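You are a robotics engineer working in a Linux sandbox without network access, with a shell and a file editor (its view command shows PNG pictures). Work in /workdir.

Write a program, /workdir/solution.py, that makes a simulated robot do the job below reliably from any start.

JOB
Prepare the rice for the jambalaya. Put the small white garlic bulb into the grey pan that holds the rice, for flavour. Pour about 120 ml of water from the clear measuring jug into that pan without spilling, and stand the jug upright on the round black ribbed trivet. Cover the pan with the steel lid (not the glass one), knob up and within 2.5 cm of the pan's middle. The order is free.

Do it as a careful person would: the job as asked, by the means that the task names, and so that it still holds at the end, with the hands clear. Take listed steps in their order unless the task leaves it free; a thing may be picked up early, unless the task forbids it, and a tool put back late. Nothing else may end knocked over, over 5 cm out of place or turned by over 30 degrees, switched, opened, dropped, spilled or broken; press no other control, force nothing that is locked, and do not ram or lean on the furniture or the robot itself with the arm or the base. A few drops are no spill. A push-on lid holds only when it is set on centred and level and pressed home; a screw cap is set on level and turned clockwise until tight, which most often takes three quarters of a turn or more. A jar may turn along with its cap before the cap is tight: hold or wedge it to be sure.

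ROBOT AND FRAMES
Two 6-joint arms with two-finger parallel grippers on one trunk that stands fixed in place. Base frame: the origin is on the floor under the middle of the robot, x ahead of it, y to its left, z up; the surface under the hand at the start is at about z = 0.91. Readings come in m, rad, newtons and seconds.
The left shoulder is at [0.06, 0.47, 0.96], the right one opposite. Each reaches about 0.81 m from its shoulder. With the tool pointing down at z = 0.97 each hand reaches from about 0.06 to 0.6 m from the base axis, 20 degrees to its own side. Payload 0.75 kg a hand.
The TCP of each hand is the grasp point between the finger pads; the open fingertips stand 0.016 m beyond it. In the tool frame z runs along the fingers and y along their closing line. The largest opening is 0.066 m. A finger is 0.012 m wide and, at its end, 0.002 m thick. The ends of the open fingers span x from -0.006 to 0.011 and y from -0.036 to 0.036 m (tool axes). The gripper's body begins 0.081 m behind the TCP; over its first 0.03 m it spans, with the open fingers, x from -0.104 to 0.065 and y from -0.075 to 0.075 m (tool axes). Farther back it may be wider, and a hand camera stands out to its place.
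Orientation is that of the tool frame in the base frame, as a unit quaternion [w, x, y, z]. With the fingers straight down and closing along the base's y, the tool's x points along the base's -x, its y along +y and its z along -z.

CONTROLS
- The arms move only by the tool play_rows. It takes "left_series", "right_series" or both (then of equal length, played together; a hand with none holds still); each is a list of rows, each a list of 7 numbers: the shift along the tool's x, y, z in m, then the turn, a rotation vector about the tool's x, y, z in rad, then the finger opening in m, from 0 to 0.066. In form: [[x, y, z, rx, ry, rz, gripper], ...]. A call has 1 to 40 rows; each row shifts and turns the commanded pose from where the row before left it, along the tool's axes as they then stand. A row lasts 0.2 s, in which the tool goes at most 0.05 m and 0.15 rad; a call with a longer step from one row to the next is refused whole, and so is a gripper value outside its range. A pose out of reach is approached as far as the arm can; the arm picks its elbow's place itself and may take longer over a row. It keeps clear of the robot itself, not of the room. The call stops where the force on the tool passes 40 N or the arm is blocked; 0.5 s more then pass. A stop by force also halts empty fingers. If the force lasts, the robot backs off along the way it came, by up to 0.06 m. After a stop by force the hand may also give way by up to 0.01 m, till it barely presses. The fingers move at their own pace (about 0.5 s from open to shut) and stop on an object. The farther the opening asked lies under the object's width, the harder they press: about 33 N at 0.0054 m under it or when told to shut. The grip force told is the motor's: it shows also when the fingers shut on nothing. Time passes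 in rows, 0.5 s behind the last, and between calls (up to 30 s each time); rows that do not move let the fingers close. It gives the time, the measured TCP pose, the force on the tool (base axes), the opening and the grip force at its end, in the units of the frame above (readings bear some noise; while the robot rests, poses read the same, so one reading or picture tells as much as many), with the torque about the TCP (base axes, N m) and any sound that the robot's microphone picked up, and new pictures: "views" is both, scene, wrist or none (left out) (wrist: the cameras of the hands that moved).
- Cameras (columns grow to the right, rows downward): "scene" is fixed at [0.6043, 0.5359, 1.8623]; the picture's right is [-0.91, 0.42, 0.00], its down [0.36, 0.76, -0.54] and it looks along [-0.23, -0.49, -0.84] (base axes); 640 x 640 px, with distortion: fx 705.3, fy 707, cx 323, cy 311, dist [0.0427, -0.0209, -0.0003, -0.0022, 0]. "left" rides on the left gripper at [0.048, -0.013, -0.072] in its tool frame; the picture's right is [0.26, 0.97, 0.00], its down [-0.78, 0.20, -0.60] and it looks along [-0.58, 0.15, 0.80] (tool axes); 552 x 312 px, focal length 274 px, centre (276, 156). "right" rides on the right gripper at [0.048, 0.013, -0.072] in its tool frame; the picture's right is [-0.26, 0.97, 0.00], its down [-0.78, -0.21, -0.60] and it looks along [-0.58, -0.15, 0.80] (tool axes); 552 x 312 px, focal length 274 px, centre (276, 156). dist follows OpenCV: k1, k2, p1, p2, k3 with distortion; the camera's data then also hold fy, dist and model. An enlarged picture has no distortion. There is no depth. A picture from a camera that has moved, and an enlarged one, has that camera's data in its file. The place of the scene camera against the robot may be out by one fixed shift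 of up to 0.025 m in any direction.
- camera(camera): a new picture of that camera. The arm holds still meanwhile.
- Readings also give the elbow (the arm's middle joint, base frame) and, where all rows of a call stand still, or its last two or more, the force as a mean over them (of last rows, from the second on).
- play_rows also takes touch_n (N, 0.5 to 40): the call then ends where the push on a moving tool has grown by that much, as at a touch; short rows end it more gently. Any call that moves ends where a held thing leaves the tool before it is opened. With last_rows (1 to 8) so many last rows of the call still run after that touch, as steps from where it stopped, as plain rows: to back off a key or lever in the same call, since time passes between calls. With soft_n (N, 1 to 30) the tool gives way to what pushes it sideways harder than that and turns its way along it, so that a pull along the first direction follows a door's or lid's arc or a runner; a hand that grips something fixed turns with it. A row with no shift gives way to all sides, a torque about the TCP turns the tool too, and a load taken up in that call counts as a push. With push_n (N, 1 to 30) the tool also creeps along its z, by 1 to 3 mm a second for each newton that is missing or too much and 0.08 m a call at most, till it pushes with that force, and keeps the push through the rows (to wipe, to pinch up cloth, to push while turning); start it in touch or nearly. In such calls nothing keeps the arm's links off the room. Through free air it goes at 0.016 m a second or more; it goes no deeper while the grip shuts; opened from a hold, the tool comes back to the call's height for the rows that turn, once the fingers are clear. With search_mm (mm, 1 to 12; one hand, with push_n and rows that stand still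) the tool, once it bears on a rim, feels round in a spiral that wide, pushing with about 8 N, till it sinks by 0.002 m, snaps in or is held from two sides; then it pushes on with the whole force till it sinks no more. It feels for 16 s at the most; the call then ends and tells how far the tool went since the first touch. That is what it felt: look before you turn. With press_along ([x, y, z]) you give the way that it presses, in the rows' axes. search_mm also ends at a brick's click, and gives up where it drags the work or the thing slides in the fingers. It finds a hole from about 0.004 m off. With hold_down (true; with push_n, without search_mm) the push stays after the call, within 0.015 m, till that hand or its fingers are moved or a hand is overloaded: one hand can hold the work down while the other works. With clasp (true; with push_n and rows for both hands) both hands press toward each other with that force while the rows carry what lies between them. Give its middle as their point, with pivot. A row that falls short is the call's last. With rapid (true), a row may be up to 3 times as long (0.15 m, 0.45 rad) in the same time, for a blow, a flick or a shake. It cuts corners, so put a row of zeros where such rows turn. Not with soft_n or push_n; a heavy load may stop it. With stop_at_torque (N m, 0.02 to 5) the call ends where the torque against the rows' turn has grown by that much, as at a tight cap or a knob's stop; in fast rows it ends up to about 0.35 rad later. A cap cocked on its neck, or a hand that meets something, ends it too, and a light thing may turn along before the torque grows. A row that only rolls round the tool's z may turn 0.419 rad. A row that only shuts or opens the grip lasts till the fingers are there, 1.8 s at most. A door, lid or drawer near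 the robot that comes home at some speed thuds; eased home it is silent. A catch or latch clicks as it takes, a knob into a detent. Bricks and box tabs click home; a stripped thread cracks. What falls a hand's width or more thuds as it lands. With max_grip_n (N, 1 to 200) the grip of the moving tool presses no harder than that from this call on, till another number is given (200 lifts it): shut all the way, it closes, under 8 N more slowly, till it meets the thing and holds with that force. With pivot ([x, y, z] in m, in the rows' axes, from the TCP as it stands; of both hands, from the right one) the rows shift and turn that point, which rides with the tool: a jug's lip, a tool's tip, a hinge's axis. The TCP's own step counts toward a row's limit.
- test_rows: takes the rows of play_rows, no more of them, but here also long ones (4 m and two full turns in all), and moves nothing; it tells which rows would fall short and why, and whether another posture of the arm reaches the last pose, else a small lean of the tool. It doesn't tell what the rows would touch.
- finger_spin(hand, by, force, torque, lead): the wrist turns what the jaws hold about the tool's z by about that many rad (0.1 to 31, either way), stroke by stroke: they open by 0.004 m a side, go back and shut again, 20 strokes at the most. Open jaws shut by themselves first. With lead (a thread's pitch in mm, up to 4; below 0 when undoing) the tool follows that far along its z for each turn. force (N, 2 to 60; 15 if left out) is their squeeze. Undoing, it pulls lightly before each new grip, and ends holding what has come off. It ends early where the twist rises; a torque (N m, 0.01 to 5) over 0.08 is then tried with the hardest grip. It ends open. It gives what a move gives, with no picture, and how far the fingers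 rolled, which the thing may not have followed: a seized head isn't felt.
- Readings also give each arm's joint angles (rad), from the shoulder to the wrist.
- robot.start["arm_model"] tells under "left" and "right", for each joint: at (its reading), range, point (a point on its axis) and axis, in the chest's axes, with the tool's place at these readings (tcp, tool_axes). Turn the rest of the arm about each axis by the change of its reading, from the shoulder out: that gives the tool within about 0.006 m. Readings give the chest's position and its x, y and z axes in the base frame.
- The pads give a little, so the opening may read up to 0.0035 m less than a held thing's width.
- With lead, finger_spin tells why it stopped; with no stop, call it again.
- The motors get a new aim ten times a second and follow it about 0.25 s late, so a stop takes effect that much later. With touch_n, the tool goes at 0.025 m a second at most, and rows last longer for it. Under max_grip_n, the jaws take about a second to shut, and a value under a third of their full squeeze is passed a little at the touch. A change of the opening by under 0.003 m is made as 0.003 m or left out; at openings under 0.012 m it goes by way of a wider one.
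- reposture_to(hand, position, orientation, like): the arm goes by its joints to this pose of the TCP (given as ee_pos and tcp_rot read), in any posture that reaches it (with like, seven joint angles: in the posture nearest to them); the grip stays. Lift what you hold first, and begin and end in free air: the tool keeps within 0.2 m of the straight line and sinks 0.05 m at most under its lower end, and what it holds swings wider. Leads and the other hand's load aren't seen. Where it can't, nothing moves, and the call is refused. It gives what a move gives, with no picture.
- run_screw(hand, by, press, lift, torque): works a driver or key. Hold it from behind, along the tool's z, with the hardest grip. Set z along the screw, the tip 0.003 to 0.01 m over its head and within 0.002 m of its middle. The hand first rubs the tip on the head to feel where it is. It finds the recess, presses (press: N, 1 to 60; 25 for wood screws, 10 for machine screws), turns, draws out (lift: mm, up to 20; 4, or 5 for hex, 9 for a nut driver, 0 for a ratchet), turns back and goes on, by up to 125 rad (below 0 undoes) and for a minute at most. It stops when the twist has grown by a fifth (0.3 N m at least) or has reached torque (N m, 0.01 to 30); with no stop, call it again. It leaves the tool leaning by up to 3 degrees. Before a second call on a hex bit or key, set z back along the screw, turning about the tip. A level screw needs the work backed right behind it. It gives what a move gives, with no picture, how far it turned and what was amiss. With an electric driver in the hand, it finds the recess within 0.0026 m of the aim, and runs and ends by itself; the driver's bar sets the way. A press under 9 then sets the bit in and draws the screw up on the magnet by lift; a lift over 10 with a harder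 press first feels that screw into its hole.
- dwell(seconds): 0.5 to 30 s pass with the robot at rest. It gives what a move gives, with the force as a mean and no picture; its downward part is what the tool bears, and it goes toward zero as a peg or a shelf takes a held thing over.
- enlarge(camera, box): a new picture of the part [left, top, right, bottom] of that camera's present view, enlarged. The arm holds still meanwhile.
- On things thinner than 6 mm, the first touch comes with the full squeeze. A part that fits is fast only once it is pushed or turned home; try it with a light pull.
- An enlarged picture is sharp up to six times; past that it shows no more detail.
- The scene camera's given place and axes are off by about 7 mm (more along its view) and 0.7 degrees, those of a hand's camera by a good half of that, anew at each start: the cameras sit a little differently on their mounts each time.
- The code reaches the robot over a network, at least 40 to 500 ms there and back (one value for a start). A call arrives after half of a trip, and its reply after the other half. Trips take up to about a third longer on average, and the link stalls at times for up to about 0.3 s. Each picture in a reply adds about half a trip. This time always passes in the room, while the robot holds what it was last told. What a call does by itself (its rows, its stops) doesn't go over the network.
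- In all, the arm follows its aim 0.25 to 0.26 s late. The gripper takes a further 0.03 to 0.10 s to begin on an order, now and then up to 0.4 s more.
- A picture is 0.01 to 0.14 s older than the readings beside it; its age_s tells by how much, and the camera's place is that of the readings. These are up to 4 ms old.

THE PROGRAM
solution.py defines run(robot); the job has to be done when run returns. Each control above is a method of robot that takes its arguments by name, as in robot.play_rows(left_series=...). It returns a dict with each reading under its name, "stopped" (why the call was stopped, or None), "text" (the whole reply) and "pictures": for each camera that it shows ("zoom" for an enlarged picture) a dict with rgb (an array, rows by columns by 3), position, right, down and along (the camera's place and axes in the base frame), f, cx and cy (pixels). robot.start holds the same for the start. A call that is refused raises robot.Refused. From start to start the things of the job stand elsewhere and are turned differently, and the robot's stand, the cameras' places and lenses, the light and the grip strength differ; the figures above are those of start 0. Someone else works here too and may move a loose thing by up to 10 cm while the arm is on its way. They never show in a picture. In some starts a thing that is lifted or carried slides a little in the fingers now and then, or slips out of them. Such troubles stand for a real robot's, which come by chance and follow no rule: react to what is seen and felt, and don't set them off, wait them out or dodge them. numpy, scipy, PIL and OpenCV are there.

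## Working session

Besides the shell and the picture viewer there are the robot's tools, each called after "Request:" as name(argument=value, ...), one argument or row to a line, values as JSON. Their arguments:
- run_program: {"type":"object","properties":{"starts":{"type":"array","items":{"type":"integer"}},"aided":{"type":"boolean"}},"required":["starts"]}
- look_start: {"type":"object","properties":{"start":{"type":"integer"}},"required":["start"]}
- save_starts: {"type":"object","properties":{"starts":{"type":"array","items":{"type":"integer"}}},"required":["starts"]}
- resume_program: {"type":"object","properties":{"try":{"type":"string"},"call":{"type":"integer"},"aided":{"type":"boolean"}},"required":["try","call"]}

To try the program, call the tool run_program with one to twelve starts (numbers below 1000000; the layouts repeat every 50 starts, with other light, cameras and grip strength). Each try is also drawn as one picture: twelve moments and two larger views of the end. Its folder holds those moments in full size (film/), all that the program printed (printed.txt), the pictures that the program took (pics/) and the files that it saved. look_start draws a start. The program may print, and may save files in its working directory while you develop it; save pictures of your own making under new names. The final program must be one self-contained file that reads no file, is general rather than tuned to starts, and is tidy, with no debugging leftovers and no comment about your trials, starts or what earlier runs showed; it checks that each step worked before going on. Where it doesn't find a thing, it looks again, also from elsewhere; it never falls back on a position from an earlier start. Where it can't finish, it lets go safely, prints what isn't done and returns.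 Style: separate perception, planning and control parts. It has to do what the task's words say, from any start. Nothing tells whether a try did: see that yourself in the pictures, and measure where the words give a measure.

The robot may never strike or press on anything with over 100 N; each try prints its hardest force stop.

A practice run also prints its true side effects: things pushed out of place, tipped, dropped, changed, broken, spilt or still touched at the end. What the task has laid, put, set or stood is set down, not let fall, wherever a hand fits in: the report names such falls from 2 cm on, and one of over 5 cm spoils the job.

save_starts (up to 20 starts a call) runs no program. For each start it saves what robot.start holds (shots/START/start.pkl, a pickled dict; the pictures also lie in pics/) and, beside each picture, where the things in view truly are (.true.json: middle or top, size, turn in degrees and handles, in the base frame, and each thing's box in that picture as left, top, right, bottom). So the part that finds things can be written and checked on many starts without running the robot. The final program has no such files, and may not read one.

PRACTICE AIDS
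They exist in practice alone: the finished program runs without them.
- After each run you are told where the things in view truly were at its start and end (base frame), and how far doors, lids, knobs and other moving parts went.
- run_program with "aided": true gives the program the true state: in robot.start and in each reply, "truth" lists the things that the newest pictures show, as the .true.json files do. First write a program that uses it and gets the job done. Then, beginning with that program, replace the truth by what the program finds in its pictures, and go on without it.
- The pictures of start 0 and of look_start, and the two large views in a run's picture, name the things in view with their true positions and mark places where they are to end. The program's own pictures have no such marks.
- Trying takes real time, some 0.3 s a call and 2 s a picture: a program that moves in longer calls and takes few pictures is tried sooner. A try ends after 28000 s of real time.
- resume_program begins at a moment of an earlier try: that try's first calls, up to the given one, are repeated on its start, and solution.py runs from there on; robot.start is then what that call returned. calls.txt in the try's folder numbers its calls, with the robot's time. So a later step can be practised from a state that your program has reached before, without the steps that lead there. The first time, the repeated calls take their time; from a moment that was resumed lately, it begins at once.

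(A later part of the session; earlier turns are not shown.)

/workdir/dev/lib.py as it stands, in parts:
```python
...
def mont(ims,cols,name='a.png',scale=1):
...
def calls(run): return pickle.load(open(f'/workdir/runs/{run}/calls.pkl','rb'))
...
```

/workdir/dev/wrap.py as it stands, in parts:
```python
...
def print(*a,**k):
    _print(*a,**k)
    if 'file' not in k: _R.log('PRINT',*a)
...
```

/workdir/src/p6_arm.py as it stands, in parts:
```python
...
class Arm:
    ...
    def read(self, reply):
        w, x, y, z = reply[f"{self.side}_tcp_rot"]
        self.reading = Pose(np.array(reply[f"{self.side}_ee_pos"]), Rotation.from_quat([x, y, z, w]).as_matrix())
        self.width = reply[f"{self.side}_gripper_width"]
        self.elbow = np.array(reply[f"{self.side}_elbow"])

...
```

View /workdir/pics/a.png

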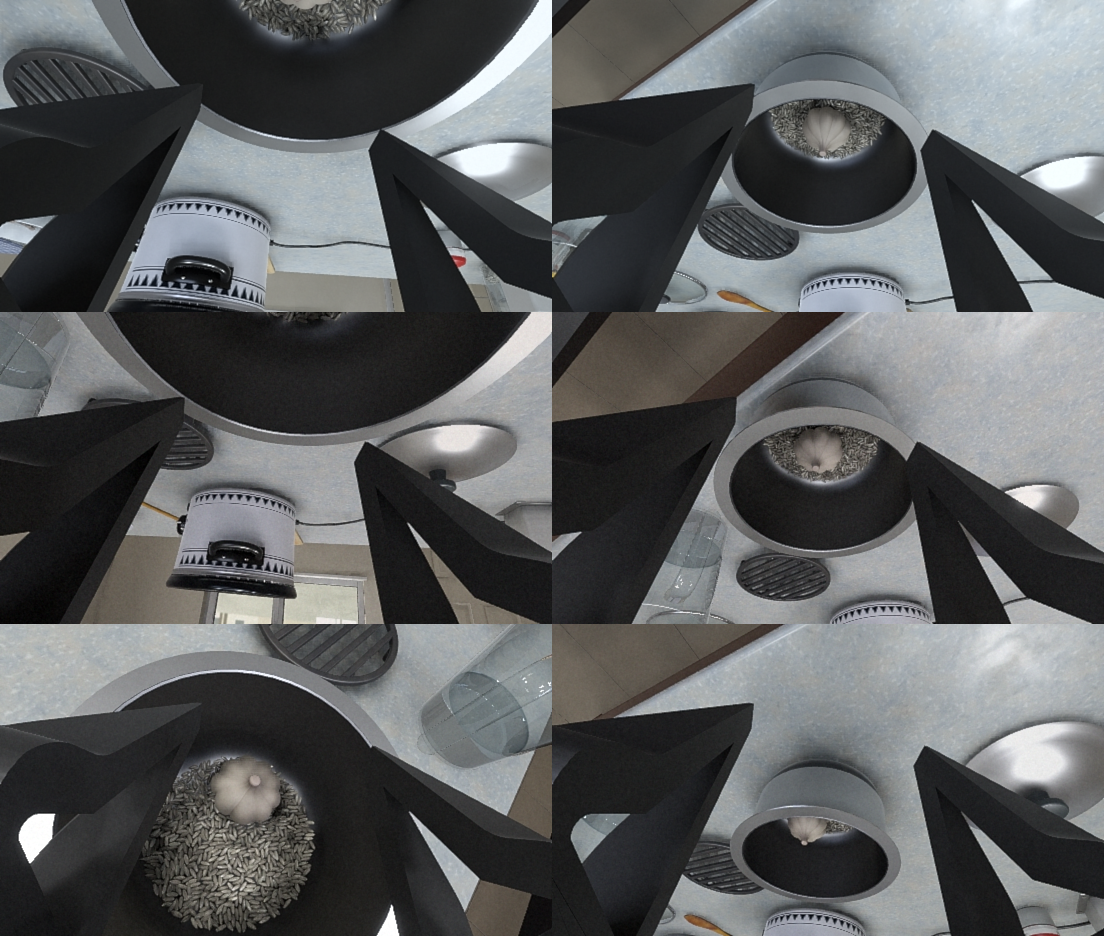

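```bash
cd /workdir; cat > dev/t.py <<'EOF'
exec(open('/workdir/dev/lib.py').read())
ims=[]
for s in (7,15,27):
    st,cs,_=calls(f'015_start{s}')
    v=[r['pictures']['left'] for n,name,kw,r,t in cs if name=='camera' and kw['camera']=='left' and 38<n<48][1]
    rgb=cv2.GaussianBlur(v['rgb'].astype(np.float32),(0,0),2); R,G,B=np.moveaxis(rgb,2,0); g=rgb.mean(2)
    a=(R-G)/(g+40); b=(R-B)/(g+40)
    ims+=[v['rgb'][...,::-1]]+[cv2.applyColorMap(np.clip(128+x*1000,0,255).astype(np.uint8),cv2.COLORMAP_JET) for x in(a,b)]
    p={7:[(276,130),(245,125),(276,92),(276,190)],15:[(268,140),(235,135),(270,105),(270,200)],27:[(255,205),(285,200),(258,187),(260,245)]}[s]
    print([(rgb[y,x].round(),round(float(a[y,x]),3),round(float(b[y,x]),3)) for x,y in p])
mont(ims,3)
EOF
python3 dev/t.py
```

```text
[(array([155., 153., 148.], dtype=float32), 0.01, 0.036), (array([74., 75., 72.], dtype=float32), -0.006, 0.019), (array([138., 144., 148.], dtype=float32), -0.034, -0.055), (array([34., 35., 37.], dtype=float32), -0.019, -0.042)]
[(array([149., 140., 134.], dtype=float32), 0.05, 0.079), (array([77., 74., 70.], dtype=float32), 0.029, 0.069), (array([132., 131., 130.], dtype=float32), 0.007, 0.011), (array([35., 35., 35.], dtype=float32), 0.012, 0.004)]
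[(array([161., 153., 146.], dtype=float32), 0.04, 0.074), (array([97., 95., 91.], dtype=float32), 0.011, 0.04), (array([103., 104., 105.], dtype=float32), -0.004, -0.013), (array([31., 32., 34.], dtype=float32), -0.01, -0.032)]
```

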